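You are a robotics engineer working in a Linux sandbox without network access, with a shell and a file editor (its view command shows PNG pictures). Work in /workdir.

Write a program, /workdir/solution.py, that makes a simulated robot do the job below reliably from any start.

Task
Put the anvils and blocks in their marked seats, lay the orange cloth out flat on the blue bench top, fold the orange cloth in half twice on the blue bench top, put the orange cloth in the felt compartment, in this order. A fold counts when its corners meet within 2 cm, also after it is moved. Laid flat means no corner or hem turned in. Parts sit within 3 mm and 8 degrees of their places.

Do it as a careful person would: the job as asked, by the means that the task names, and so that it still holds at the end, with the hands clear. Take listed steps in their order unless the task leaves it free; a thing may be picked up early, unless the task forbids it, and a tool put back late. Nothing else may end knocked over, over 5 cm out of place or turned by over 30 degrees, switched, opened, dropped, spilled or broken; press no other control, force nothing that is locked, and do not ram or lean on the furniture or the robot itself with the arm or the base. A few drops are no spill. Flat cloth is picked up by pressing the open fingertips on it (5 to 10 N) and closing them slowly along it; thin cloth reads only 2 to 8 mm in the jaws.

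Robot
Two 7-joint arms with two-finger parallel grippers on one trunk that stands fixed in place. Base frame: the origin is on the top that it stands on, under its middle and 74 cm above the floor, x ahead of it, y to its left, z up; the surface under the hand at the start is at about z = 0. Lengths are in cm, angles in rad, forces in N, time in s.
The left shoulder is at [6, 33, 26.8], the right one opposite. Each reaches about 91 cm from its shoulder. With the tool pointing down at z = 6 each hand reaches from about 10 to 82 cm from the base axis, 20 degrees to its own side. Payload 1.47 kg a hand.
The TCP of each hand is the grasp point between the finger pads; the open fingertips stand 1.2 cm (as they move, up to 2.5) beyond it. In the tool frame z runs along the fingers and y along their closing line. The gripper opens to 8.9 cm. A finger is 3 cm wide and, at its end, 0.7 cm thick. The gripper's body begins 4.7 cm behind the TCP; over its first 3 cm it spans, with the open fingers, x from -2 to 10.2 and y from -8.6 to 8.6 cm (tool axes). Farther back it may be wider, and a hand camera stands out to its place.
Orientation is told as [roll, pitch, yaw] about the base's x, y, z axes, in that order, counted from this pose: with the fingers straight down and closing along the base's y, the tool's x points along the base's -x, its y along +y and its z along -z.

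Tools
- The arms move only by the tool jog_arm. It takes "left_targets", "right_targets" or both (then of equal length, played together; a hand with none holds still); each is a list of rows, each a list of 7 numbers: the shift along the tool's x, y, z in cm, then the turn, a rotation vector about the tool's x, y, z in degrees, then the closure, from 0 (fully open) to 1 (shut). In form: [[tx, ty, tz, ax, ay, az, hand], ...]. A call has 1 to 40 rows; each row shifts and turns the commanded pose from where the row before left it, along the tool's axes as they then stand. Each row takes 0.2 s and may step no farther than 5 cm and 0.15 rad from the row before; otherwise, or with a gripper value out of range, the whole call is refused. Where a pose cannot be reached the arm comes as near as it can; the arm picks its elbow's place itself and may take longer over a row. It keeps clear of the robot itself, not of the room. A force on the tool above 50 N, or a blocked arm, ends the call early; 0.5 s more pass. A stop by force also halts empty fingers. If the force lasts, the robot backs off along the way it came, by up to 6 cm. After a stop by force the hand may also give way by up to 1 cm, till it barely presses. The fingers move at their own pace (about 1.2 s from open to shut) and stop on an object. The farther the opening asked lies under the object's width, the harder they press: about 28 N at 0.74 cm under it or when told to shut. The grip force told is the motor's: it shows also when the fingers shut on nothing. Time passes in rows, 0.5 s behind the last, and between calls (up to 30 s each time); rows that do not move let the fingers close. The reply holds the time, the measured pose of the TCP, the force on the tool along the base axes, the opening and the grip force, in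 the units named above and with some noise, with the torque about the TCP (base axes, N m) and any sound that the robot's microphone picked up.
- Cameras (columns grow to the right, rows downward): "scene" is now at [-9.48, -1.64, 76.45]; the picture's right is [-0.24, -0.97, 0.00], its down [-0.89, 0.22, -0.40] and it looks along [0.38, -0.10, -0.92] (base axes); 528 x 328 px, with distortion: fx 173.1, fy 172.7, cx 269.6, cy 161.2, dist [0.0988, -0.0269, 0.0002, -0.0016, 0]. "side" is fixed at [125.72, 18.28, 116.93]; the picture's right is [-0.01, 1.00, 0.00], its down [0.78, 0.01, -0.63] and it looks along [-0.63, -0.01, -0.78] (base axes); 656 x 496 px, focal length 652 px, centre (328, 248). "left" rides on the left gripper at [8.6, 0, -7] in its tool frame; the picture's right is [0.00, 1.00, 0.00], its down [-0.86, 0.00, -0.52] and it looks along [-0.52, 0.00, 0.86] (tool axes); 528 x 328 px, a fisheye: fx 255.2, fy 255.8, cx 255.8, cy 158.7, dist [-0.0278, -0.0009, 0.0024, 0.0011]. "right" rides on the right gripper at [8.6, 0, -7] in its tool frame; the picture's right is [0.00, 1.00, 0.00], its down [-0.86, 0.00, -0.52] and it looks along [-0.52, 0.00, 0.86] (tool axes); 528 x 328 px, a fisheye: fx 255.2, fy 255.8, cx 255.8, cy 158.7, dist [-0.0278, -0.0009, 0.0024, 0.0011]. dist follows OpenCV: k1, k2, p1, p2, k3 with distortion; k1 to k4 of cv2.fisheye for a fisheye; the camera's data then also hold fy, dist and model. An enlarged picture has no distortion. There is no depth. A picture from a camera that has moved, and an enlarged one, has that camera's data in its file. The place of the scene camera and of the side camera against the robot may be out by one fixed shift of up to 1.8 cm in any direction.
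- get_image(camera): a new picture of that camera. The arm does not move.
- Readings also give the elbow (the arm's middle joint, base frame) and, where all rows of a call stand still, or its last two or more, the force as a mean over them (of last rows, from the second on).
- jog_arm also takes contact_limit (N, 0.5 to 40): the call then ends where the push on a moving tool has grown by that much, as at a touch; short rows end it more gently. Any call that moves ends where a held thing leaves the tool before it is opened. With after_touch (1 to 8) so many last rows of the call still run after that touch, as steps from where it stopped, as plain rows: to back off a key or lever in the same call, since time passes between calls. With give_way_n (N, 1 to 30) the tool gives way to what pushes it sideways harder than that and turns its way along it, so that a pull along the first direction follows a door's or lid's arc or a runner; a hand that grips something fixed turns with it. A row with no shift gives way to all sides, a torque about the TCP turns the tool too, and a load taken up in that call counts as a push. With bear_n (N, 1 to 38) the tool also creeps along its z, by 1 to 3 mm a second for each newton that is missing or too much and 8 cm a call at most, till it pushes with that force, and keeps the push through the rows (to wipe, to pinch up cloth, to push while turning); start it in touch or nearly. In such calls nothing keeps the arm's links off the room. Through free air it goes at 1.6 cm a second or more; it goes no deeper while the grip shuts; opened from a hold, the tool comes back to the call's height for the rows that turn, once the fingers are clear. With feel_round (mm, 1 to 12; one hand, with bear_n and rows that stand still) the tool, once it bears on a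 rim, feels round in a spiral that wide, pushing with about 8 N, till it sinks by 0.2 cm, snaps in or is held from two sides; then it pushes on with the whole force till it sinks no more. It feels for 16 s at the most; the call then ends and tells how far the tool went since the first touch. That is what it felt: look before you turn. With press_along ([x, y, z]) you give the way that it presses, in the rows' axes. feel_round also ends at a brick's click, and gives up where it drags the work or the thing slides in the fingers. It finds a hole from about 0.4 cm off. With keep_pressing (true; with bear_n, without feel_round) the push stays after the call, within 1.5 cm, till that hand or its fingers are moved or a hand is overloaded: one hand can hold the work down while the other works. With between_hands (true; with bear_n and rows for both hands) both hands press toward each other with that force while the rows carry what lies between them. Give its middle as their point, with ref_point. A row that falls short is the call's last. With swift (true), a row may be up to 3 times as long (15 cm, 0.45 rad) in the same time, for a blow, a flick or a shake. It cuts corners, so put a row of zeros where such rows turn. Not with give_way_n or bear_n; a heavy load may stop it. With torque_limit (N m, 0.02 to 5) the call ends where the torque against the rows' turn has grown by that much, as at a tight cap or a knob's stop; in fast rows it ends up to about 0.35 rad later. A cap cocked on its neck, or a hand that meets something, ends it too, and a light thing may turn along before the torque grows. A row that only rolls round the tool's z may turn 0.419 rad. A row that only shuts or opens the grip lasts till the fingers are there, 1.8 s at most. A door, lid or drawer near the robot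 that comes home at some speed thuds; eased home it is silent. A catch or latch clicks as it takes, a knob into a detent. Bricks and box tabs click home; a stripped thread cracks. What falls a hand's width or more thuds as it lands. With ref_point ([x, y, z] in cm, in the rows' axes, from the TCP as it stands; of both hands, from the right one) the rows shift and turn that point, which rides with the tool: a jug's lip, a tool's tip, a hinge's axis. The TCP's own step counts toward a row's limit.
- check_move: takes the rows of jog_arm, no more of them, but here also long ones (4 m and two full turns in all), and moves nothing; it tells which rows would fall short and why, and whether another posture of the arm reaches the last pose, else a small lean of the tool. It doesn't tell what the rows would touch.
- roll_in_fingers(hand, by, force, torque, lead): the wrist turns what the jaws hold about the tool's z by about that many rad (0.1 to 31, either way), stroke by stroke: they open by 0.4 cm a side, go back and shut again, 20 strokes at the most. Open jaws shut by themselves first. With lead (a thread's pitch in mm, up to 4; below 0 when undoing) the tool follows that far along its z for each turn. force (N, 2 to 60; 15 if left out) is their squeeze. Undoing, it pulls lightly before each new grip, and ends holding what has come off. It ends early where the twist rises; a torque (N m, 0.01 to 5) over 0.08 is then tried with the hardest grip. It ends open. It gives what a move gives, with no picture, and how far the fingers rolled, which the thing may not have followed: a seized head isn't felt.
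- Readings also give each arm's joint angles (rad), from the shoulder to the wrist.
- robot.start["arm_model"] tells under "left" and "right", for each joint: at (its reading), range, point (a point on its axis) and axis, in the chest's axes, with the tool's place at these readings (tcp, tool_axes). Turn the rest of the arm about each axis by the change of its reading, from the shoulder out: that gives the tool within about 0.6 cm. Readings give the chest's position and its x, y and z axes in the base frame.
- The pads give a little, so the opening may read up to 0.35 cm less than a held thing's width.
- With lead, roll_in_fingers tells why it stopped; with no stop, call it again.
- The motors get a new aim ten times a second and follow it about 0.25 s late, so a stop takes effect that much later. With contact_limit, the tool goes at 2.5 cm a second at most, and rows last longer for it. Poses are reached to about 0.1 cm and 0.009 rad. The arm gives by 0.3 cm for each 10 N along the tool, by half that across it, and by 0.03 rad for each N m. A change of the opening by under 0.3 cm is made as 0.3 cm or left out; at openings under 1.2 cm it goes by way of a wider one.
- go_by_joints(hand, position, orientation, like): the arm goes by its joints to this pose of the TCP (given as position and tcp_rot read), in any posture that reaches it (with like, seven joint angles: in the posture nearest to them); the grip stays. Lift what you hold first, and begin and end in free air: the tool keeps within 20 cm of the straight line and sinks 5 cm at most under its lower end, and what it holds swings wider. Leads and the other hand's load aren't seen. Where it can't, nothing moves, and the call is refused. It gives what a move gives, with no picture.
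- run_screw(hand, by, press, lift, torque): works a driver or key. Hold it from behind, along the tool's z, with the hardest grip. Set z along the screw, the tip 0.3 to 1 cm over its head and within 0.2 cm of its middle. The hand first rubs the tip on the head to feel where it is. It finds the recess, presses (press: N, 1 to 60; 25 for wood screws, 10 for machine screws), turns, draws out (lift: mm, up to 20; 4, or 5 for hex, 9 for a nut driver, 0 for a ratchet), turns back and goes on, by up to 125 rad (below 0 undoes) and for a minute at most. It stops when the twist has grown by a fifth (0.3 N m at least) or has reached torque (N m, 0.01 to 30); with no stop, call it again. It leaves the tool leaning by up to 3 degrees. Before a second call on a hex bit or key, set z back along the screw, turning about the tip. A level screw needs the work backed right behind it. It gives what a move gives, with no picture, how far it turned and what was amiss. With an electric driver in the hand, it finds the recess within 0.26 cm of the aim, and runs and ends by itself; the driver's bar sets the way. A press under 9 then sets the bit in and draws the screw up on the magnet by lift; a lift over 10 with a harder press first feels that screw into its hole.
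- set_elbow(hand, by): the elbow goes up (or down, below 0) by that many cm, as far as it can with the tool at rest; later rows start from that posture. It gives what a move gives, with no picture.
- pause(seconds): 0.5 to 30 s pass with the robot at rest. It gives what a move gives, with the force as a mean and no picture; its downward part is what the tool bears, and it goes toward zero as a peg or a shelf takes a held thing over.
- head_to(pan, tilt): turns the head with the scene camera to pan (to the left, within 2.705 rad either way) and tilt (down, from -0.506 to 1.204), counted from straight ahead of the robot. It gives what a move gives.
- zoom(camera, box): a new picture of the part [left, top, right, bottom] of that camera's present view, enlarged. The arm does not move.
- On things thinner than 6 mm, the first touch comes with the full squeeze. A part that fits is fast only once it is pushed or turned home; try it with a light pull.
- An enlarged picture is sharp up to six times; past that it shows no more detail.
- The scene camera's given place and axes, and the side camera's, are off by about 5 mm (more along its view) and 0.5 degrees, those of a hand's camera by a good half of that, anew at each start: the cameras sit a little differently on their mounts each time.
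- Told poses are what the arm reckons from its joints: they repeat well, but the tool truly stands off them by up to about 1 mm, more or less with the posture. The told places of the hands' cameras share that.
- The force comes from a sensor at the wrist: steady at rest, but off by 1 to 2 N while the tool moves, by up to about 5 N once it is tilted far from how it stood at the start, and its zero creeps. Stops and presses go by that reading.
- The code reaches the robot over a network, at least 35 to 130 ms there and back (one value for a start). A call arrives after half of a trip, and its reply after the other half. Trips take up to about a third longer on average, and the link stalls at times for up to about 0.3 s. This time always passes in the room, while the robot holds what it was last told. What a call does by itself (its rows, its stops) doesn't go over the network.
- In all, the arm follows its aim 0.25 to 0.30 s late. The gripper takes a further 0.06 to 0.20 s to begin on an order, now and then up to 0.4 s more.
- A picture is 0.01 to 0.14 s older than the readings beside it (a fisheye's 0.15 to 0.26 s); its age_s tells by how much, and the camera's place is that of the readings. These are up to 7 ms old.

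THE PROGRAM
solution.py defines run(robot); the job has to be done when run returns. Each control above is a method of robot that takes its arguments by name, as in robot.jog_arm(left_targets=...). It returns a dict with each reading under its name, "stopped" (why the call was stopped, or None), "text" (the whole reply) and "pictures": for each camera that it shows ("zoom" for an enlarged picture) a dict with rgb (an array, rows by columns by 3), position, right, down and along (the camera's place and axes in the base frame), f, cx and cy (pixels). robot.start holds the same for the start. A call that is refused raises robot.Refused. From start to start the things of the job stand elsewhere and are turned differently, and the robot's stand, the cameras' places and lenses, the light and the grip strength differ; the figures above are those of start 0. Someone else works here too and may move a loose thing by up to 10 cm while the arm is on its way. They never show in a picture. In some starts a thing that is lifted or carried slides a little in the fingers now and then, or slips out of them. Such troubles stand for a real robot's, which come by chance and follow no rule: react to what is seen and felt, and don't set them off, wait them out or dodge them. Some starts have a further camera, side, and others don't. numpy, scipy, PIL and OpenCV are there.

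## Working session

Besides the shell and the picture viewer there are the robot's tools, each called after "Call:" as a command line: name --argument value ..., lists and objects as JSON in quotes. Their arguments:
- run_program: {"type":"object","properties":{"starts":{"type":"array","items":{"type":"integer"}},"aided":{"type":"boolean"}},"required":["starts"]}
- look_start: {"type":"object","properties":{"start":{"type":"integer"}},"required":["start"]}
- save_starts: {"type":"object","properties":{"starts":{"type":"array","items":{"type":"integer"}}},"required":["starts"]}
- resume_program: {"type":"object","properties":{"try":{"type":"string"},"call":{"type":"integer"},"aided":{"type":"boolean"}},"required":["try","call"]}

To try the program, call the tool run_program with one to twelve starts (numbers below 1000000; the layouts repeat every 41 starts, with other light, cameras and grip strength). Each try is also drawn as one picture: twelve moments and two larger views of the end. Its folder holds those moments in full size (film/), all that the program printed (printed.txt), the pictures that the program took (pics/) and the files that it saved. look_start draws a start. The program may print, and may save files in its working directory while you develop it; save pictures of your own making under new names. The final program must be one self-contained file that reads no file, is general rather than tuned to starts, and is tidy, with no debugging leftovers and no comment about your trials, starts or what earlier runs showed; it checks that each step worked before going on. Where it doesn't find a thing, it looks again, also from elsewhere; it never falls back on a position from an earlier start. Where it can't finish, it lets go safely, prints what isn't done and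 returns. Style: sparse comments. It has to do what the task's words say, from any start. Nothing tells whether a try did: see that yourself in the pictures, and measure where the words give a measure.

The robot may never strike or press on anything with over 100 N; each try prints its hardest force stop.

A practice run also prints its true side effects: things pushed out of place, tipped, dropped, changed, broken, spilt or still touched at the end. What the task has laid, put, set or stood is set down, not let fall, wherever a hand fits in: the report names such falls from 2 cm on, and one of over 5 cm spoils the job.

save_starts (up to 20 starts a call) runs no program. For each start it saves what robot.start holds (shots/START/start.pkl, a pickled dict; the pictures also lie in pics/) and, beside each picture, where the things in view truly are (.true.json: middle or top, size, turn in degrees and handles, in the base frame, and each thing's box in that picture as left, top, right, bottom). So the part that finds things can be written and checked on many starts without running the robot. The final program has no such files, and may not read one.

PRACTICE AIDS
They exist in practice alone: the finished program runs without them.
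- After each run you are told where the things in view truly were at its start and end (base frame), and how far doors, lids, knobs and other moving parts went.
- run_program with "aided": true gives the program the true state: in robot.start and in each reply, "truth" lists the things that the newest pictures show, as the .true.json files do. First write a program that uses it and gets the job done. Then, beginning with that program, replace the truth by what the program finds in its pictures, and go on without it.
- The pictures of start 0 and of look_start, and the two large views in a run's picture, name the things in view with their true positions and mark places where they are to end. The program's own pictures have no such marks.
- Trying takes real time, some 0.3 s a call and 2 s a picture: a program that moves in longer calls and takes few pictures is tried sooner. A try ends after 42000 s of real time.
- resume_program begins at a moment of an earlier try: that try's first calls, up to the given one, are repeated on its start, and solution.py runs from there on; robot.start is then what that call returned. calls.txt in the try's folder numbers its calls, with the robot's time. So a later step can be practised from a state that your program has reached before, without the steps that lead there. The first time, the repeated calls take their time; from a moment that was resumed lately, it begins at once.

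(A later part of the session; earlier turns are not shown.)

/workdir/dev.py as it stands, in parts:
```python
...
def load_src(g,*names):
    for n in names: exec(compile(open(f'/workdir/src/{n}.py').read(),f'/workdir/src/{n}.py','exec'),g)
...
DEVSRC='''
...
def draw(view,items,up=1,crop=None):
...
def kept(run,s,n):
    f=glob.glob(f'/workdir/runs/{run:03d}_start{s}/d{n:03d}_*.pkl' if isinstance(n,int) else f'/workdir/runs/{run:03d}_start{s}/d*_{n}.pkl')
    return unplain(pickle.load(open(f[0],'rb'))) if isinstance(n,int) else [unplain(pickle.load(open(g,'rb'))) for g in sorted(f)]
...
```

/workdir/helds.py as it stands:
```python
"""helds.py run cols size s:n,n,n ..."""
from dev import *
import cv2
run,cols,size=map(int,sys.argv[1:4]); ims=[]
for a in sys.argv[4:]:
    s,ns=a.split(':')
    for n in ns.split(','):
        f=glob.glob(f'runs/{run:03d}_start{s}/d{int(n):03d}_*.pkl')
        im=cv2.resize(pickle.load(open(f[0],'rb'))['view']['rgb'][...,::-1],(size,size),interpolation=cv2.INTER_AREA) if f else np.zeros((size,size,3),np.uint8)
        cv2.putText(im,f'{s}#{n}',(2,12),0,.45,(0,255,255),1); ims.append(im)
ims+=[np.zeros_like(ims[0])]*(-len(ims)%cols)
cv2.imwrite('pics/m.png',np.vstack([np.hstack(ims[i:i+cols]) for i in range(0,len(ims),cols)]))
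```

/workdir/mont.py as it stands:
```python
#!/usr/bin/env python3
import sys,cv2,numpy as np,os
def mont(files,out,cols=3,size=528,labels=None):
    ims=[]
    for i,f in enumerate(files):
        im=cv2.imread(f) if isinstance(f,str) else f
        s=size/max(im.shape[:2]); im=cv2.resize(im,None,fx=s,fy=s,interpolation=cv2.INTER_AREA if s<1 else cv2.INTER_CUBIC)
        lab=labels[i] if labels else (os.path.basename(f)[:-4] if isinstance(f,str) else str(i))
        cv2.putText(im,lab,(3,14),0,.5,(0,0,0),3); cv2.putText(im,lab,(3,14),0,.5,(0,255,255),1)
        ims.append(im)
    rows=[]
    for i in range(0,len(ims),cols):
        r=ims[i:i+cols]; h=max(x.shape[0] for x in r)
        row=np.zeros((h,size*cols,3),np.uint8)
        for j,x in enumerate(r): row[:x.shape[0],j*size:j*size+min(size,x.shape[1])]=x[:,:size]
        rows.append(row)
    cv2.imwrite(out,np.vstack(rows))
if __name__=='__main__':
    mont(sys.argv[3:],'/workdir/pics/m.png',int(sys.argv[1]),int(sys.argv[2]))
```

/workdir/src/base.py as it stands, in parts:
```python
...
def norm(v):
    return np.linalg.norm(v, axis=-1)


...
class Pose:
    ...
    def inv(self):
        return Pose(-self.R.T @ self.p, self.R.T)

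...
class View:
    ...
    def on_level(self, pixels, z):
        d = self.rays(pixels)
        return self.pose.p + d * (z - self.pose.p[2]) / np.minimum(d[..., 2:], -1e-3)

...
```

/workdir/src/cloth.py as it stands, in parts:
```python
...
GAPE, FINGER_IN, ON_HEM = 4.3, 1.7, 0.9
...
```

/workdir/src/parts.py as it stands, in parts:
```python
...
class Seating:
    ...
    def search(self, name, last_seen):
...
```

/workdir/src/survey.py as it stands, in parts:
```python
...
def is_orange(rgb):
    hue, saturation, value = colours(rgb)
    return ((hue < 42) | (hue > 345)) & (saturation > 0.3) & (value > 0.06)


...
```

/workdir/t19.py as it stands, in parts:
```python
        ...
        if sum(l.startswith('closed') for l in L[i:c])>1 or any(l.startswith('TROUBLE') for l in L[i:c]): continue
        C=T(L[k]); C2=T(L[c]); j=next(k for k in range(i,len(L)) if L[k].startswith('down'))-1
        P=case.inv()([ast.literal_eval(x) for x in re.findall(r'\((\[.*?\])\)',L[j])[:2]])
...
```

```bash
cd /workdir; cat > f3.py <<'EOF'
"""f3.py run starts: the four corners (d bottom, c, a, b top?) relative to the bottom one, through fold 2 and the stow"""
import sys,re,numpy as np,ast
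def f(a): return ','.join('%4.1f'%x for x in a)
for s in sys.argv[2:]:
    L=[l.split('] ',1)[-1] for l in open(f'runs/{int(sys.argv[1]):03d}_start{s}/log.txt').read().split('\n')]; stage=None; print('==',s); last=None; go=False
    for t in L:
        m=re.search(r'\((\[\[.*?\]\]), ([\d.]+), ([\d.]+)\)',t)
        if t.startswith('ACT') and t.split()[1]!='re':
            stage=t.split()[1]
            if stage=='f1': ids=None; go=False
            if stage=='st': print(' st')
        if stage not in('f1','f2','st'): continue
        if m:
            C=np.array(ast.literal_eval(m[1]))
            if ids is None:
                o=np.argsort(C[:,2]); bot=sorted(o[:2],key=lambda i:C[i,0]); top=sorted(o[2:],key=lambda i:C[i,0]); ids=[bot[0],top[0],bot[1],top[1]]
            b,a,d,c=C[ids]; tag=t.split()[0][:4]+t.split()[1]
            go=go or stage=='f2' and t.startswith('corner')
            if go and (last is None or abs(last-C).max()>.15): print('  ',tag,'c',f(c),'| d',f(d-c),'| b',f(b-c),'| a',f(a-c),'E %.2f'%np.linalg.norm(C[:,None]-C,axis=-1).max())
            last=C
        elif stage!='f1' and t.startswith(('clasped','pinched','TROU')): print('  ',t[:16])
EOF
python f3.py 35 41 42 4 46 48 53 145
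```

```text
== 41
   clasped: 0.25 [ 
   pinched: [0.2] [
   peek#66 c 27.3,-8.0, 0.1 | d -0.3,-0.1, 0.1 | b  1.9, 1.8, 4.1 | a  1.2,-0.2, 5.1 E 5.24
   peek#67 c 27.8,-8.2, 0.1 | d -0.3,-0.1, 0.1 | b  1.7, 1.9, 2.1 | a  0.8,-0.1, 3.0 E 3.46
   fron#68 c 27.1,-8.1, 0.1 | d -0.3,-0.1, 0.1 | b  0.0, 1.6, 0.2 | a -0.6,-0.1, 1.0 E 1.97
 st
   look#71 c 25.6,-24.8, 0.1 | d -0.2,-0.1, 0.1 | b  0.0, 1.6, 0.2 | a -0.5,-0.2, 0.8 E 1.96
   hand#72 c 26.3,-28.7,-1.6 | d -0.1,-1.5, 0.8 | b  0.1, 0.1, 1.5 | a -0.4,-1.8, 1.9 E 2.65
   clasped: 0.31 [0
   peek#73 c 24.7,-13.4,27.4 | d  0.1,-1.1, 2.1 | b -0.4,-0.1, 0.5 | a -0.1,-0.9, 2.4 E 2.57
   peek#74 c -7.1,10.2,21.4 | d  0.9,-0.4, 2.1 | b -0.2,-0.3, 0.5 | a  0.7,-0.7, 2.4 E 2.60
   peek#75 c  5.6,-2.5, 3.8 | d  0.9,-0.5, 2.2 | b -0.2,-0.4, 0.5 | a  0.8,-0.6, 2.4 E 2.60
   fron#76 c  7.6,-4.1, 1.8 | d  0.7,-0.5, 1.7 | b -1.1, 0.5, 0.9 | a  0.4,-0.5, 1.7 E 2.21
   TROUBLE: corners
== 42
   clasped: 0.27 [-
   pinched: [0.2] [
   peek#52 c 29.8,-6.5, 1.6 | d -1.6, 1.2,-0.1 | b -0.2, 0.4, 3.2 | a -0.1,-1.7, 3.4 E 4.79
   peek#53 c 29.1,-6.5, 0.1 | d -0.8, 1.3, 0.3 | b  0.8, 0.1, 2.5 | a  0.7,-2.0, 2.6 E 4.29
   fron#54 c 27.9,-6.7, 0.1 | d -0.8, 1.0, 0.4 | b -0.9, 1.0, 0.5 | a  0.2,-1.4, 0.8 E 2.66
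   TROUBLE: corners
== 4
   clasped: 0.23 [0
   pinched: [0.19] 
   peek#58 c 28.7,-8.8, 0.1 | d -2.0, 1.3, 0.0 | b  0.0, 0.3, 5.4 | a  0.0, 0.5, 5.3 E 5.84
   peek#59 c 29.5,-8.7, 0.1 | d -1.7, 1.2, 0.0 | b -0.8, 0.2, 3.0 | a -0.5, 0.2, 3.0 E 3.38
   fron#60 c 28.8,-8.6, 0.1 | d -1.8, 1.0, 0.0 | b -2.4, 0.7, 0.0 | a -1.9, 0.6, 1.0 E 2.50
   TROUBLE: corners
== 46
   clasped: 0.20 [-
   pinched: [0.29] 
   peek#68 c 27.8,-9.0, 0.1 | d -1.4, 0.8, 0.0 | b  0.3, 0.0, 4.9 | a  0.4,-0.3, 4.9 E 5.33
   peek#69 c 28.0,-9.1, 0.1 | d -1.3, 0.8, 0.0 | b  0.4,-0.2, 2.7 | a  0.4,-0.4, 2.7 E 3.41
   fron#70 c 26.6,-9.2, 0.1 | d -1.4, 0.7, 0.0 | b -1.1, 0.0, 0.0 | a -0.9, 0.3, 0.6 E 1.57
 st
   look#73 c 25.6,-25.2, 0.1 | d -1.4, 0.7, 0.0 | b -1.0,-0.2, 0.1 | a -0.7, 0.2, 0.7 E 1.57
== 48
   clasped: 0.20 [-
   pinched: [0.17] 
   pinched: [0.23] 
   peek#52 c 28.2,-7.6, 0.1 | d -1.2, 0.5, 0.2 | b  0.6, 1.0, 5.4 | a  0.7, 0.3, 5.5 E 5.63
   peek#53 c 28.3,-8.0, 0.1 | d -1.2, 0.5, 0.1 | b  0.6, 1.2, 2.7 | a  0.6, 0.5, 2.8 E 3.24
   fron#54 c 27.8,-7.8, 0.1 | d -1.3, 0.5, 0.1 | b -0.7, 0.7, 0.2 | a -0.3, 1.2, 0.4 E 1.40
 st
   look#57 c 25.5,-25.2, 0.1 | d -1.3, 0.3, 0.1 | b -0.7, 0.6, 0.2 | a -0.4, 1.1, 0.4 E 1.34
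   hand#58 c 26.1,-28.8,-1.9 | d -1.2,-1.5, 1.3 | b -0.6,-1.2, 1.3 | a -0.2,-0.7, 1.6 E 2.32
   clasped: 0.33 [-
   peek#59 c 24.5,-13.2,27.1 | d -0.7,-1.0, 2.6 | b -0.3,-0.9, 2.1 | a -0.1,-0.5, 1.6 E 2.87
   peek#60 c -7.1,10.1,21.5 | d  0.5,-1.0, 2.5 | b  0.5,-0.6, 2.1 | a  0.3,-0.4, 1.6 E 2.74
   peek#61 c  5.6,-2.4, 3.8 | d  0.6,-1.2, 2.5 | b  0.5,-0.8, 2.0 | a  0.4,-0.5, 1.5 E 2.84
   fron#62 c  7.4,-4.1, 1.8 | d  0.4,-1.2, 2.2 | b  0.0,-0.7, 1.8 | a -0.4,-0.1, 1.5 E 2.54
   TROUBLE: corners
== 53
   clasped: 0.19 [0
   pinched: [0.51] 
   peek#63 c 33.1,-8.9, 0.1 | d -1.3, 0.4, 0.2 | b -0.4, 0.1, 4.8 | a -0.4, 0.3, 4.8 E 4.83
   peek#64 c 33.3,-9.1, 0.1 | d -1.2, 0.5, 0.7 | b -0.4, 0.0, 2.5 | a -0.3, 0.3, 2.5 E 2.54
   fron#65 c 32.4,-9.3, 0.1 | d -1.4, 0.4, 0.0 | b -1.5, 0.2, 0.0 | a -1.4, 0.5, 0.3 E 1.52
 st
   look#68 c 31.3,-25.2, 0.1 | d -1.5, 0.4, 0.1 | b -1.5,-0.2, 0.0 | a -1.3, 0.2, 0.4 E 1.56
   hand#69 c 32.1,-29.1,-2.0 | d -1.4,-1.0, 1.2 | b -1.4,-1.4, 0.9 | a -1.1,-1.1, 1.4 E 2.17
   clasped: 0.32 [0
   peek#70 c 30.3,-13.1,26.7 | d -1.1,-0.8, 2.6 | b -0.6,-1.0, 2.8 | a -0.7,-0.8, 2.5 E 3.03
   peek#71 c -7.0,10.5,21.1 | d  0.3,-1.4, 2.5 | b  0.6,-1.2, 2.8 | a  0.3,-1.2, 2.5 E 3.10
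   peek#72 c  5.9,-2.1, 3.2 | d  0.3,-1.4, 2.5 | b  0.5,-1.2, 2.7 | a  0.3,-1.1, 2.5 E 3.00
== 145
   clasped: 0.23 [0
   pinched: [0.19] 
   peek#52 c 38.2,-7.7, 0.1 | d -0.7, 0.4, 0.5 | b  1.4, 1.3, 4.5 | a  0.9,-0.1, 5.2 E 5.28
   peek#53 c 37.3,-7.4, 0.1 | d -0.5, 0.5, 0.8 | b  2.5, 0.7, 2.3 | a  2.0,-0.5, 3.0 E 3.64
   fron#54 c 36.9,-7.7, 0.1 | d -0.7, 0.3, 0.0 | b -0.4, 1.5, 0.1 | a  0.0, 0.5, 0.2 E 1.56
 st
   look#57 c 34.9,-25.5, 0.1 | d -0.7, 0.3, 0.1 | b -0.4, 2.0, 0.1 | a  0.1, 0.6, 0.3 E 2.04
   hand#58 c 35.6,-29.9,-1.4 | d -0.6,-0.7, 1.1 | b -0.6, 0.8, 1.5 | a  0.1,-0.5, 1.2 E 1.80
   clasped: 0.30 [1
   peek#59 c 34.6,-14.2,29.3 | d -0.5, 0.0, 0.6 | b -0.9, 0.5,-0.2 | a  0.4,-0.1, 0.5 E 1.59
   peek#60 c -6.2, 9.6,23.9 | d -0.1,-0.5, 0.6 | b -0.9,-0.6,-0.2 | a  0.3, 0.2, 0.5 E 1.60
   peek#61 c  6.7,-3.1, 5.8 | d -0.2,-0.4, 0.7 | b -1.0,-0.6,-0.1 | a  0.2, 0.2, 0.6 E 1.60
   fron#62 c  8.8,-5.2, 1.9 | d -0.2,-0.5, 0.0 | b -1.8,-0.2, 0.2 | a -0.7, 0.5, 0.2 E 1.82
```

```bash
cd /workdir; sed -i "s/j=next(k for k in range(i,len(L)) if L\[k\].startswith('down'))-1/j=next(k for k in range(i,len(L)) if L[k].startswith('jog'))/" t19.py; python t19.py; python helds.py 35 5 300 48:57,58,59,61,62 41:71,72,73,75,76 53:68,69,70,72,66 145:57,58,59,61,62
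```

```text
-0.58  1.07 -1.20 -1.90  3.80  1.90  4.30 31:20L
-0.33  0.86 -0.20  0.50  2.60  0.10  4.30 35:52R
-0.29  1.20  0.10  1.10  4.40  0.80  4.30 35:41R
 0.07  2.03  0.30 -0.20  0.10  0.00  4.30 35:48R
 0.14  1.05  0.50 -1.70  2.70  0.70  4.30 35:50L
 0.16  1.91  1.30  0.30 -0.10  0.50  4.30 35:46R
 0.18  1.51  1.40 -0.10  0.50  0.50  4.30 35:48L
 0.23  1.56  1.40 -0.10  0.60  0.10  4.30 31:27L
 0.25  1.01  0.00 -1.10  0.70  0.90  4.30 33:88L
 0.28  1.49  1.10 -0.50  0.10  0.40  4.30 33:6L
 0.28  1.50  0.80 -0.30  0.90  1.00  4.30 33:47L
 0.29  1.80  1.10  0.40  0.80  0.70  4.30 35:4R
 0.29  1.33  1.40  0.40  0.80  0.10  4.30 31:21L
 0.33  1.70  1.20 -0.20  0.50  0.20  4.30 33:47R
 0.34  1.24  1.00  1.60 -1.40  0.30  4.30 31:16R
 0.35  1.53  1.40  0.00  0.80  0.10  4.30 33:54L
 0.39  1.44  1.60  0.90 -0.60  0.20  4.30 35:50R
 0.39  1.60  1.20 -0.50  0.30  0.40  4.30 33:104R
 0.39  1.96  1.50  0.20  0.70  0.10  4.30 35:42R
 0.42  1.84  1.20  0.20 -0.40  0.40  4.30 31:27R
 0.42  1.69  1.50  0.50  0.70  0.30  4.30 35:42L
 0.44  1.12  1.50  0.40  0.20  0.80  4.30 35:56R
 0.46  2.16  1.50  0.70  0.90  0.00  4.30 31:16L
 0.47  1.42  1.30  0.20  0.40  0.50  4.30 33:13L
 0.49  1.62  1.00  0.20  0.80  0.10  4.30 33:22L
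 0.52  1.82  1.70  0.50 -0.40  0.00  4.30 31:23R
 0.52  1.46  1.40 -0.30  1.00  1.00  4.30 35:53L
 0.52  1.57  1.40  0.40  0.50  0.10  4.30 33:102L
 0.53  1.64  1.20  0.50 -0.60  0.10  4.30 31:24R
 0.53  1.19  2.20 -0.80  0.70  0.50  4.30 35:46L
 0.57  1.85  1.00 -0.50  0.40  0.20  4.30 35:56L
 0.58  1.28  0.70 -0.70  0.70  0.90  4.30 33:20L
 0.60  1.59  1.60  0.40  0.60  0.10  4.30 31:14L
 0.61  1.81  1.30  0.10  0.90  0.30  4.30 35:4L
 0.63  1.62  1.30 -0.30  0.50  0.20  4.30 33:63R
 0.64  1.54  1.70  1.10  1.20  0.10  4.30 35:52L
 0.65  1.17 -0.40  0.80  0.60  0.90  4.30 31:26R
 0.72  1.49  1.60  0.60  1.00  0.10  4.30 33:61R
 0.72  1.75  1.40 -1.20  2.60  0.00  4.30 33:95R
 0.72  1.75  0.90  0.50  0.00  0.10  4.30 31:21R
 0.73  1.68  1.40  0.00 -0.30  0.10  4.30 31:22R
 0.74  1.75  2.00  1.20  0.90  0.20  4.30 31:14R
 0.75  1.83  0.90  0.50  0.80  0.10  4.30 35:41L
 0.75  2.13  1.50 -0.30  0.30 -0.20  4.30 33:95L
 0.76  1.91  1.40  0.30  0.90  0.00  4.30 33:61L
 0.81  1.61  1.10  1.00  0.90  0.00  4.30 31:23L
 0.81  1.73  1.50  0.30  0.50  0.10  4.30 35:53R
 0.82  1.65  0.90  0.50  0.10  0.10  4.30 31:20R
 0.82  1.94  1.20  0.10  0.70  0.50  4.30 31:24L
 0.84  1.98  1.40  0.00  1.00  0.40  4.30 35:43L
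 0.85  1.79  1.70  0.40  0.60  0.10  4.30 33:13R
 0.87  1.66  1.60  0.10  1.50  0.10  4.30 31:22L
 0.88  1.65  1.70  0.40  0.50  0.30  4.30 35:41R
 0.93  1.68  1.10 -0.30  0.60  0.10  4.30 33:88R
 0.94  1.92  1.50  0.20  0.70  0.00  4.30 31:26L
 0.95  1.78  1.50  0.40  0.80  0.10  4.30 33:54R
 0.96  1.55  1.20 -0.20  0.60  0.00  4.30 33:20R
 0.96  1.71  1.60  0.80  0.60  0.10  4.30 33:102R
 0.98  2.03  1.50 -0.20  0.30  0.10  4.30 33:104L
 0.99  1.54  1.60  0.40  0.30  0.20  4.30 35:43R
 1.05  2.00  1.30 -0.30  1.20  0.10  4.30 33:6R
 1.07  1.73  1.50 -0.10  0.90  0.10  4.30 33:63L
 1.09  1.91  1.60  0.50  0.80  0.40  4.30 35:41L
 1.10  1.81  1.60  0.10  1.10  0.10  4.30 33:22R
 1.45  1.66  1.30  0.30  0.90  0.10  4.30 35:145L
 1.45  1.81  1.50  0.50  0.80  0.10  4.30 35:145R
```

View /workdir/pics/m.png

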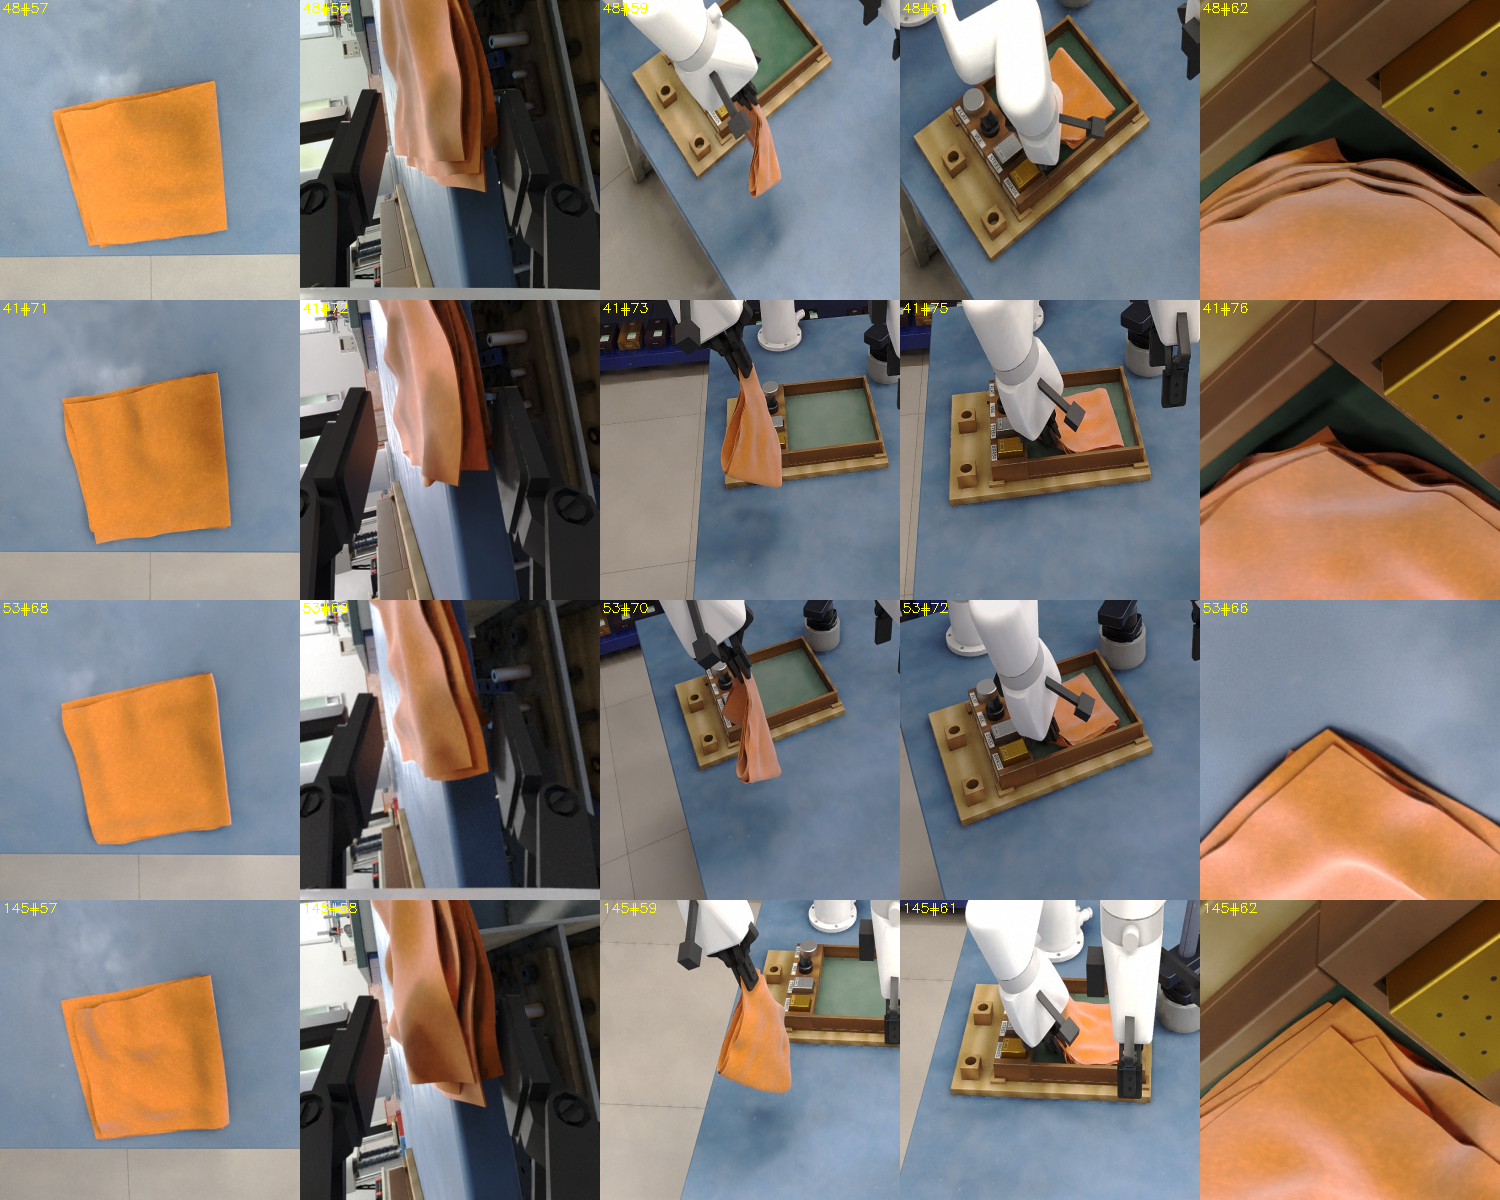

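```bash
cd /workdir; cat > t20.py <<'EOF'
"""outline against the true corners at the last look before fold 1"""
from dev import *
import re,ast
load_src(globals(),'base','shapes'); exec(DEVSRC)
np.set_printoptions(precision=1)
for f in sorted(glob.glob('runs/035_start*/log.txt')):
    run,s=map(int,re.search(r'(\d+)_start(\d+)',f).groups())
    L=[l.split('] ',1)[-1] for l in open(f).read().split('\n')]
    T=lambda r:np.array(ast.literal_eval(re.search(r'\((\[\[.*?\]\]), ',r)[1]))
    for i,t in enumerate(L):
        if not t.startswith('ACT: f1'): continue
        k=max(k for k in range(i) if L[k].startswith('look')); d=kept(run,s,int(re.search(r'#(\d+)',L[k])[1])); case=d['case']
        C=T(L[k]); O=case.inv()(d['outline']); o=[]
        for w in ((-1,-1,0),(1,-1,0),(1,1,0),(-1,1,0)):
            c=C[(C@w).argmax()]; n=O[norm(O-c)<3.5]*w; o.append(np.r_[n.max(0)[:2]*w[:2]-c[:2],c[2]])
        print(s,*o,[l[12:70] for l in L if l.startswith('calibrated: left')][-1])
EOF
python t20.py
```

```text
145 [0.2 0.3 0.1] [-0.2  0.6  0.1] [-0.   0.7  0.5] [-0.2  0.3  0.2] left [ 0.03  0.05 -0.08] [-0.25 -0.08 -0.04] [20.57 -8.32 
4 [-0.1 -0.5  1. ] [ 0.3 -0.3  0.2] [0.3 0.1 0.1] [ 0.  -0.1  0.1] left [-0.12  0.09 -0.09] [-0.05 -0.18 -0.05] [27.8  -1.51 
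41 [-0.7 -1.1  1.6] [-0.1  0.   0.1] [ 0.1 -0.1  0.1] [-0.3  0.3  0.1] left [-0.01 -0.12  0.23] [ 0.06 -0.13 -0.05] [27.55 -1.49 
41 [-0.  -0.1  0.1] [-0.1  0.   0.1] [0.  0.4 0.1] [-0.9  0.7  1.7] left [-0.01 -0.12  0.23] [ 0.06 -0.13 -0.05] [27.55 -1.49 
42 [-0.1 -0.5  0.1] [ 0.3 -0.4  0.1] [ 0.9 -0.3  0.3] [-0.1  0.1  0.4] left [-0.01 -0.12 -0.39] [-0.07 -0.11 -0.05] [27.7  -1.54 
43 [-0.2  0.1  0.1] [0.2 0.1 0.1] [-0.   0.2  0.1] [-0.3 -0.   0.1] left [ 0.05 -0.25  0.15] [-0.05  0.05  0.02] [20.49 -8.6  
43 [-0.7  0.2  0.1] [ 0.  -0.7  1.1] [ 0.4 -0.   0.1] [-0.1  0.5  0.1] left [ 0.05 -0.25  0.15] [-0.05  0.05  0.02] [20.49 -8.6  
44 [-0.3 -0.2  0.8] [ 0.1 -0.4  0.3] [-0.1  0.4  0.1] [-0.5  0.   0.1] left [ 0.06  0.05 -0.26] [-0.05  0.1   0.02] [27.63 -1.44 
46 [-0.4 -0.6  0.5] [ 0.4 -0.3  0.9] [0.1 0.1 0.1] [-0.   0.1  0.1] left [-0.01  0.03  0.07] [-0.17  0.06  0.03] [27.75 -1.54 
48 [-0.4 -0.7  0.1] [ 0.1 -0.6  0.9] [ 0.1 -0.   0.1] [-0.1  0.1  0.1] left [ 0.05 -0.34  0.11] [0.02 0.29 0.11] [27.73 -1.47  0.
50 [-0.3 -0.5  1. ] [ 0.7 -0.8  1.6] [0.1 0.1 0.2] [-0.1  0.1  0.1] left [ 0.18 -0.06  0.12] [ 0.1   0.11 -0.02] [27.51 -1.54 
52 [-1.1 -1.2  1.9] [-0.1 -0.2  0.3] [ 0.3 -0.2  0.1] [-0.   0.4  0.2] left [-0.32 -0.12  0.24] [-0.18 -0.03  0.1 ] [27.55 -1.42 
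52 [-0.2 -0.2  0.1] [ 0.  -0.6  0.1] [0.  0.2 0.1] [-0.3  0.   0.1] left [-0.32 -0.12  0.24] [-0.18 -0.03  0.1 ] [27.55 -1.42 
53 [-0.4 -0.4  0.1] [ 0.1 -0.3  1. ] [0.3 0.1 0.2] [-0.1 -0.2  0.1] left [-0.06 -0.13  0.13] [-0.02 -0.02  0.01] [24.15 -5.12 
56 [-0.9 -0.5  1.2] [ 0.4 -0.1  0.1] [0.1 0.5 0.1] [-0.4  0.1  0.2] left [ 0.17 -0.03  0.22] [-0.09  0.08 -0.04] [27.7  -1.43 
```

```bash
cd /workdir
cat t18.py; python helds.py 35 4 380 41:68 42:54 4:60 46:70 48:54 53:65 145:54 56:67 41:69 42:55 4:61 145:55
```

```text
from dev import *
load_src(globals(),"base","shapes","vision","survey","cloth"); exec(DEVSRC)
load_src(globals(),'spread','fold')
def debug(*a): pass
ims=[];rows=[]
for g in sorted(sum([glob.glob(f'runs/{int(r):03d}_start*/d*_front.pkl') for r in sys.argv[1].split(',')],[])):
    run,s,n=int(g[5:8]),int(g.split('start')[1].split('/')[0]),int(g.split('/d')[-1][:3])
    d=kept(run,s,n); v=d['view']; T=np.array([t for t in d['truth'] if t['name']=='orange cloth'][0]['own_corners'])
    T=T[norm(T-d['corner'])<9]
    if len(sys.argv)>2 and str(len(T)) not in sys.argv[2]: continue
    t0=time.time(); DBG={}
    P=layer_corners(v,d['corner'],d['inward'],CASE.placed(d['case']))[:len(T) or 2]; DBG['sc']=np.arange(9)/100
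    T=T if len(T) else d['corner'][None]
    err=norm(T[:,None]-T).max(); est=norm(P[:,None]-P).max() if len(P) else -1
    TP=v.on_level(v.project(T),d['corner'][2]+.3); app=norm(TP[:,None]-TP).max()
    rows.append((err,app,est,len(P),len(T),s,n))
    im=v.rgb[::-1,::-1,::-1].copy()
    for q in v.project(T): cv2.circle(im,tuple(np.int32(527-q).tolist()),4,(255,255,255),-1)
    for q,sc in zip(v.project(P),DBG['sc']):
        cv2.circle(im,tuple(np.int32(527-q).tolist()),10,(0,255,0),2); cv2.putText(im,'%d'%(sc*100),tuple(np.int32(527-q+[-10,32]).tolist()),0,.7,(0,255,0),2)
    im=cv2.resize(im[64:464,14:514],(300,240),interpolation=cv2.INTER_AREA)
    cv2.putText(im,f'{s}#{n} true {err:.2f} est {est:.2f}',(1,12),0,.45,(0,0,0),1)
    if len(sys.argv)>3: im=np.vstack([im,cv2.resize(np.uint8(np.clip(DBG['edge'],0,1)*255),(300,300))[...,None].repeat(3,2)])
    ims.append(im)
print(time.time()-t0)
print('; '.join('%.2f %.2f %.2f %d/%d %d#%d'%r for r in sorted(rows)))
ims+=[np.zeros_like(ims[0])]*(-len(ims)%6)
cv2.imwrite('pics/m.png',np.vstack([np.hstack(ims[i:i+6]) for i in range(0,len(ims),6)]))
```

View /workdir/pics/m.png

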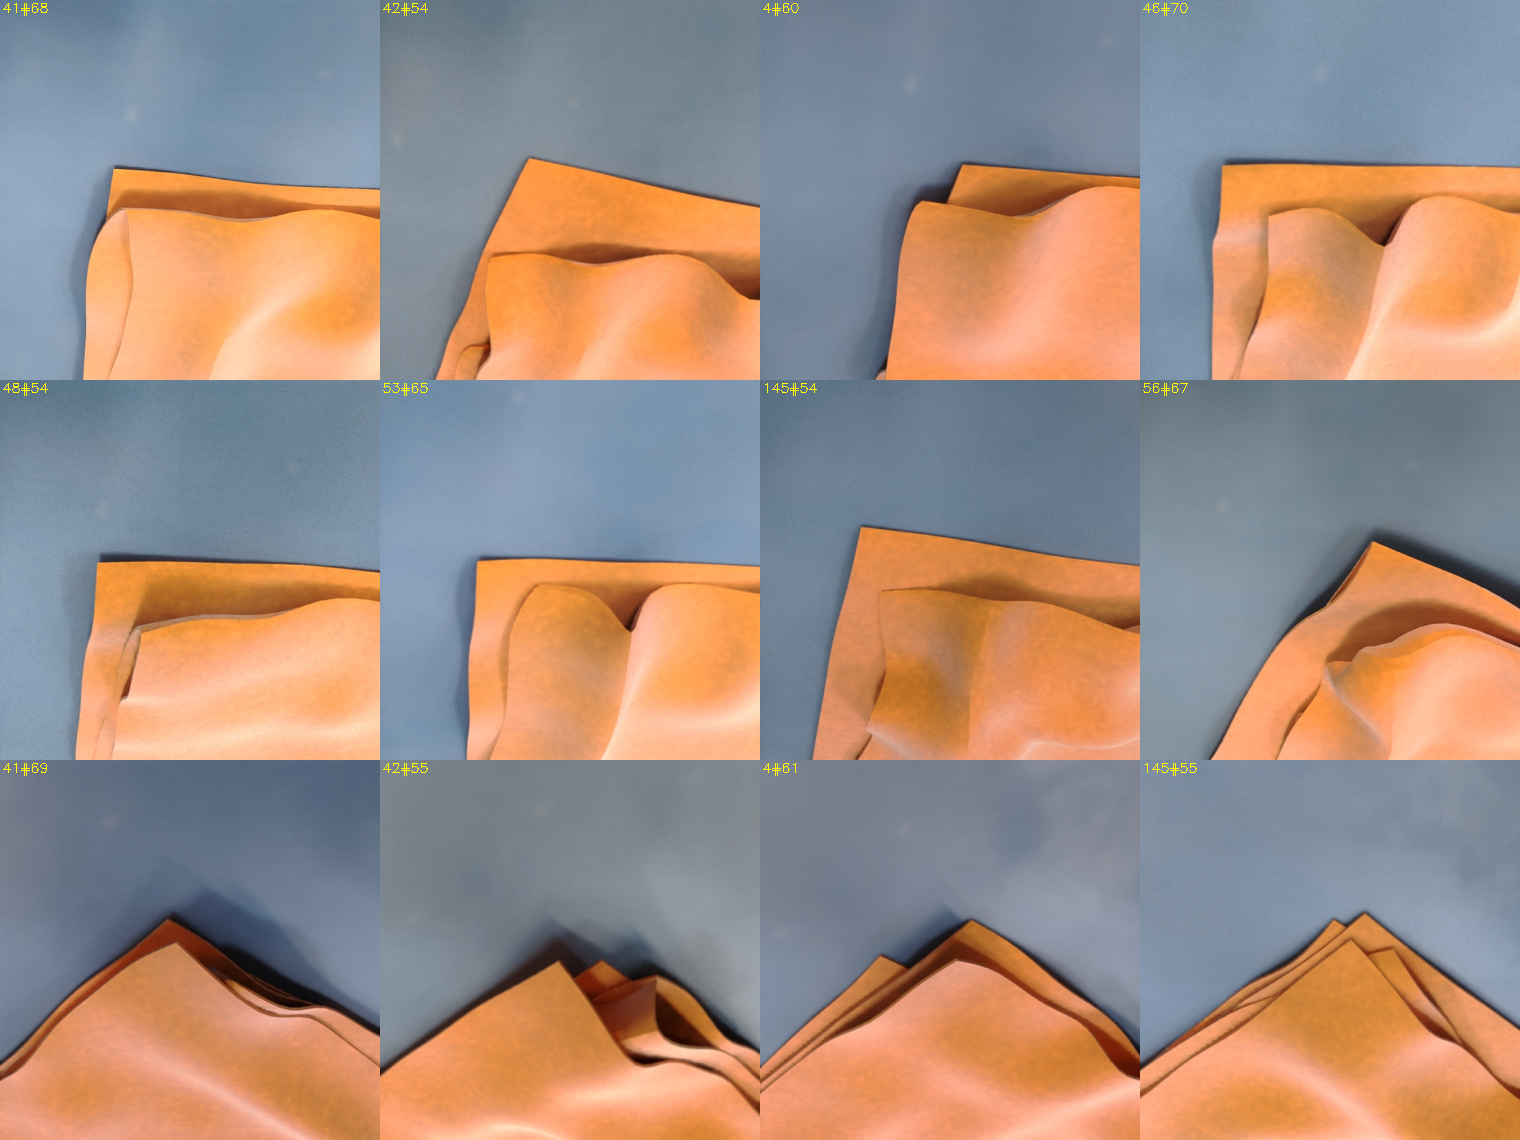

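```bash
cd /workdir; cat > t21.py <<'EOF'
"""corner before and after each wipe"""
from dev import *
import re,ast,cv2
load_src(globals(),'base','shapes'); exec(DEVSRC)
np.set_printoptions(precision=1); ims=[]
for f in sorted(glob.glob('runs/%s_start*/log.txt'%sys.argv[1])):
    run,s=map(int,re.search(r'(\d+)_start(\d+)',f).groups())
    L=[l.split('] ',1)[-1] for l in open(f).read().split('\n')]
    T=lambda r:np.array(ast.literal_eval(re.search(r'\((\[\[.*?\]\]), ',r)[1]))
    for i,t in enumerate(L):
        if not t.startswith('ACT: i'): continue
        p=np.array(t[t.index('[')+1:t.index(']')].split(),float)
        ks=max(k for k in range(i) if L[k].startswith('look')),next((k for k in range(i,len(L)) if L[k].startswith('look')),None)
        if ks[1] is None: continue
        n=norm(T(L[ks[0]])-p).argmin(); print(run,s,p[:2],*[T(L[k])[n]-p for k in ks],[l[5:8] for l in L[:i] if l.startswith('ACT')][-2:])
        for k in ks:
            d=kept(run,s,int(re.search(r'#(\d+)',L[k])[1])); im=cv2.resize(draw(d['view'],[],3,(d['case'](p),5)),(190,190)); cv2.putText(im,f'{s}',(2,12),0,.45,(0,255,255),1); ims.append(im)
ims+=[np.zeros_like(ims[0])]*(-len(ims)%8)
cv2.imwrite('pics/m.png',np.vstack([np.hstack(ims[i:i+8]) for i in range(0,len(ims),8)]))
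EOF
python t21.py '03[35]'
```

```text
33 104 [58.9 16.4] [-1.6 -3.   0.1] [1.8 0.7 0.1] ['R+e', 'He ']
33 13 [50.  18.2] [-1.2 -0.8  0.2] [-0.5 -0.6  0.3] ['D 0', 'R+e']
33 20 [ 48.7 -11.3] [-1.2  0.9  1.2] [1.2 0.4 0.9] ['R- ', 'R+ ']
33 20 [49.2 18.8] [-3.7 -0.7  0.9] [1.6 1.2 2. ] ['R+ ', 'i [']
33 47 [18.5 13.4] [ 2.1 -1.4  1. ] [ 19.7 -15.4   1.5] ['R+ ', 'H- ']
33 47 [ 48.5 -14.9] [-1.   2.2  1. ] [-0.6  1.4  1. ] ['R- ', 'He ']
33 95 [48.9 12.5] [-5.6 -4.1  0.1] [-4.3 -0.   0.1] ['R+ ', 'H- ']
33 95 [18.  12.8] [ 0.3 -2.8  0.4] [1.  1.6 0.2] ['H- ', 'i [']
35 41 [ 17.3 -14.3] [1.3 2.4 1.2] [0.8 1.7 1.6] ['R- ', 'He ']
35 41 [ 17.9 -14. ] [1.5 1.1 0.8] [-0.6 -0.3  1. ] ['f1', 'R- ']
35 41 [17.6 18. ] [ 1.9 -0.4  1.5] [-1.5  2.   1.7] ['i [', 'He ']
35 44 [ 18.5 -15. ] [1.4 1.2 1.1] [1.  1.1 0.8] ['R+ ', 'R+e']
35 50 [ 48.6 -14.6] [-1.2  1.4  1.4] [ 0.2 -0.2  1.6] ['R- ', 'R+e']
35 52 [ 18.2 -14.2] [2.5 3.3 3.3] [-1.1 -0.5  1.9] ['R- ', 'R+e']
```

View /workdir/pics/m.png

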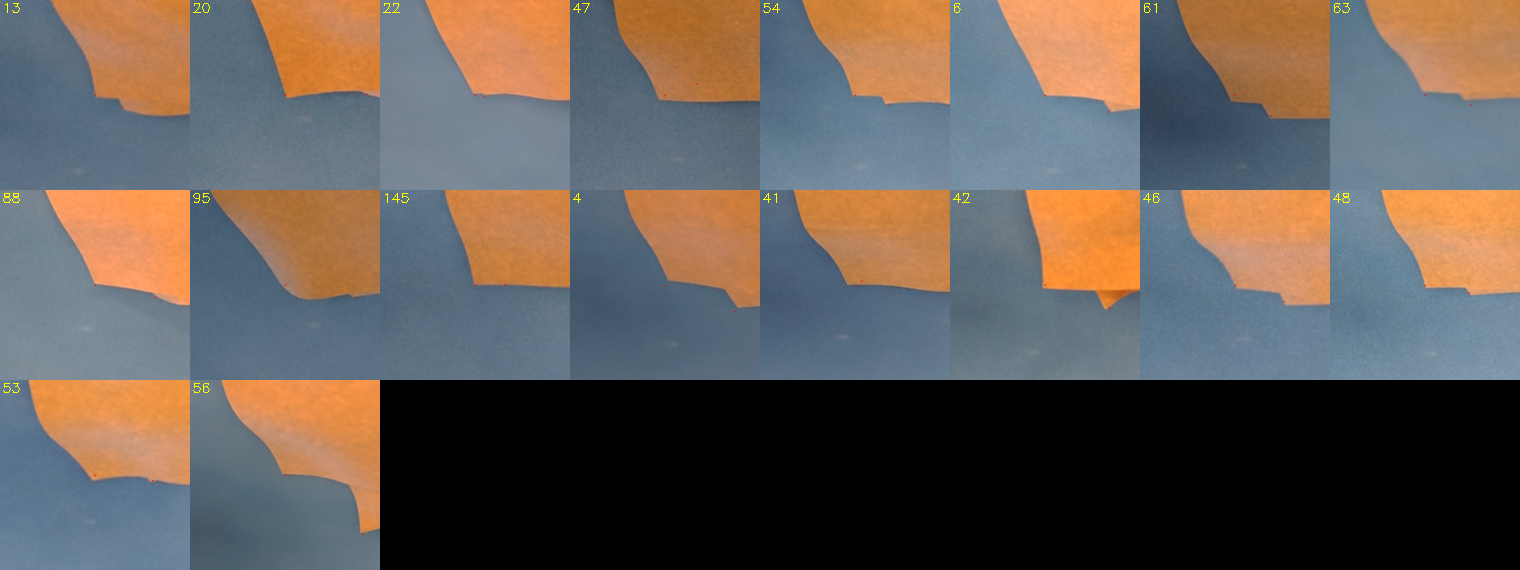

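```bash
cd /workdir; cat > t22.py <<'EOF'
"""free end of fold 2: layer offset, true and from the silhouette"""
from dev import *
import re,ast,cv2
load_src(globals(),"base","shapes","vision","survey","cloth"); exec(DEVSRC)
np.set_printoptions(precision=1,sign=' ',floatmode='fixed'); ims=[]
for f in sorted(glob.glob('runs/%s_start*/log.txt'%sys.argv[1])):
    run,s=map(int,re.search(r'(\d+)_start(\d+)',f).groups())
    L=[l.split('] ',1)[-1] for l in open(f).read().split('\n')]
    T=lambda r:np.array(ast.literal_eval(re.search(r'\((\[\[.*?\]\]), ',r)[1]))
    for i,t in enumerate(L):
        if not t.startswith('ACT: f2'): continue
        C0=T(L[max(k for k in range(i) if L[k].startswith('look'))]); far=np.argsort(C0[:,0])[2:]
        C1=T(L[max(k for k in range(i) if L[k].startswith('corner'))]); d_,c_=far[np.argsort(C1[far,2])]
        e=next((k for k in range(i+1,len(L)) if L[k].startswith(('front','TROUBLE'))),len(L))
        for k in range(i,e):
            if L[k].startswith('corner') and L[k-1].startswith('corner'):
                d=kept(run,s,int(re.search(r'#(\d+)',L[k])[1])); C=T(L[k]); v=d['view']; case=d['case']
                P=case.inv()(v.on_level(np.argwhere(ndimage.binary_opening(is_orange(v.rgb),iterations=2))[::3,::-1],.2))-C[d_]
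                P=P[(abs(P)<5).all(1)]; A,B=(P[(P@w).argmax()] for w in ([-1,-.4,0],[-.4,-1,0]))
                print(run,s,L[0][-5:] if run==33 else '','f1 c-d',(C0[c_]-C0[d_])[:2],'f2 c-d',(C[c_]-C[d_]),'shift',((C[c_]-C[d_])*[-1,1,1]-(C0[c_]-C0[d_]))[:2],'seen',(B-A)[:2],'%.1f %.1f'%(norm(B-A),norm(C[c_]-C[d_])),[l[9:15] for l in L[i:k] if l.startswith(('pinched','clasped'))][-2:])
                im=cv2.resize(draw(v,[(case(C[[c_,d_]]),Pose())],2,(case(C[d_]),4)),(190,190)); cv2.putText(im,f'{s}',(2,12),0,.45,(0,255,255),1); ims.append(im)
ims+=[np.zeros_like(ims[0])]*(-len(ims)%8)
cv2.imwrite('pics/m.png',np.vstack([np.hstack(ims[i:i+8]) for i in range(0,len(ims),8)]))
EOF
python t22.py '03[35]'
```

```text
33 13  2.5} f1 c-d [ 0.2  0.4] f2 c-d [ 0.6 -0.8 -0.2] shift [-0.8 -1.2] seen [ 1.3 -0.9] 1.6 1.0 ['0.23 [', '[0.23]']
33 20  2.5} f1 c-d [-0.7  0.7] f2 c-d [ 1.9 -1.1 -1.0] shift [-1.2 -1.8] seen [ 0.0  0.0] 0.0 2.4 ['0.25 [', '[0.61]']
33 22 ': 0} f1 c-d [ 0.2  0.8] f2 c-d [ 0.2 -0.2 -0.1] shift [-0.4 -1.0] seen [ 0.0  0.0] 0.0 0.3 ['0.24 [', '[0.2] ']
33 47  2.5} f1 c-d [-0.3  0.9] f2 c-d [ 0.8  0.0 -0.5] shift [-0.5 -0.9] seen [ 0.1 -0.1] 0.1 0.9 ['0.25 [', '[0.25]']
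33 54  2.5} f1 c-d [ 0.0  0.8] f2 c-d [ 0.9 -0.6 -0.1] shift [-0.9 -1.4] seen [ 0.0  0.0] 0.0 1.1 ['0.25 [', '[0.2] ']
33 6  2.5} f1 c-d [-0.5  0.1] f2 c-d [ 1.9 -0.8  0.0] shift [-1.4 -0.9] seen [ 0.0  0.0] 0.0 2.1 ['0.23 [', '[0.29]']
33 61  2.5} f1 c-d [ 0.3  0.9] f2 c-d [ 0.9 -1.0  0.0] shift [-1.2 -1.9] seen [ 1.1 -0.9] 1.4 1.3 ['0.20 [', '[0.48]']
33 63  2.5} f1 c-d [-0.1  0.9] f2 c-d [ 1.4 -0.5  0.0] shift [-1.3 -1.4] seen [ 0.0  0.0] 0.0 1.5 ['0.24 [', '[0.28]']
33 88  2.5} f1 c-d [-1.1  0.7] f2 c-d [ 1.8 -0.7 -0.1] shift [-0.7 -1.4] seen [ 2.5 -1.0] 2.7 1.9 ['0.19 [', '[0.31]']
33 95  2.5} f1 c-d [-0.3  0.3] f2 c-d [ 2.2 -0.6  0.0] shift [-1.9 -0.9] seen [ 0.2 -0.3] 0.4 2.3 ['0.20 [', '[0.17]']
35 145  f1 c-d [ 0.3  0.9] f2 c-d [ 0.6 -0.5 -0.5] shift [-0.9 -1.4] seen [ 0.1 -0.1] 0.1 0.9 ['0.23 [', '[0.19]']
35 4  f1 c-d [ 0.1  0.9] f2 c-d [ 2.0 -1.3  0.0] shift [-2.1 -2.2] seen [ 2.0 -1.3] 2.4 2.4 ['0.23 [', '[0.19]']
35 41  f1 c-d [ 0.5  0.8] f2 c-d [ 0.2  0.1 -0.1] shift [-0.7 -0.7] seen [ 0.0  0.0] 0.0 0.2 ['0.25 [', '[0.2] ']
35 42  f1 c-d [ 0.5  0.7] f2 c-d [ 1.9 -1.1  0.0] shift [-2.4 -1.8] seen [ 2.0 -1.1] 2.3 2.2 ['0.27 [', '[0.2] ']
35 46  f1 c-d [-0.8  0.7] f2 c-d [ 1.4 -0.8  0.0] shift [-0.6 -1.5] seen [ 1.5 -0.9] 1.8 1.6 ['0.20 [', '[0.29]']
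35 48  f1 c-d [-0.1  0.5] f2 c-d [ 1.2 -0.6 -0.2] shift [-1.1 -1.1] seen [ 0.0  0.0] 0.0 1.4 ['[0.17]', '[0.23]']
35 53  f1 c-d [-0.3  1.0] f2 c-d [ 1.6 -0.6 -0.3] shift [-1.3 -1.6] seen [ 0.1 -0.1] 0.2 1.7 ['0.19 [', '[0.51]']
35 56  f1 c-d [-0.5  0.4] f2 c-d [ 2.1 -2.4  0.4] shift [-1.6 -2.8] seen [ 1.8 -2.8] 3.4 3.2 ['0.24 [', '[0.2] ']
```

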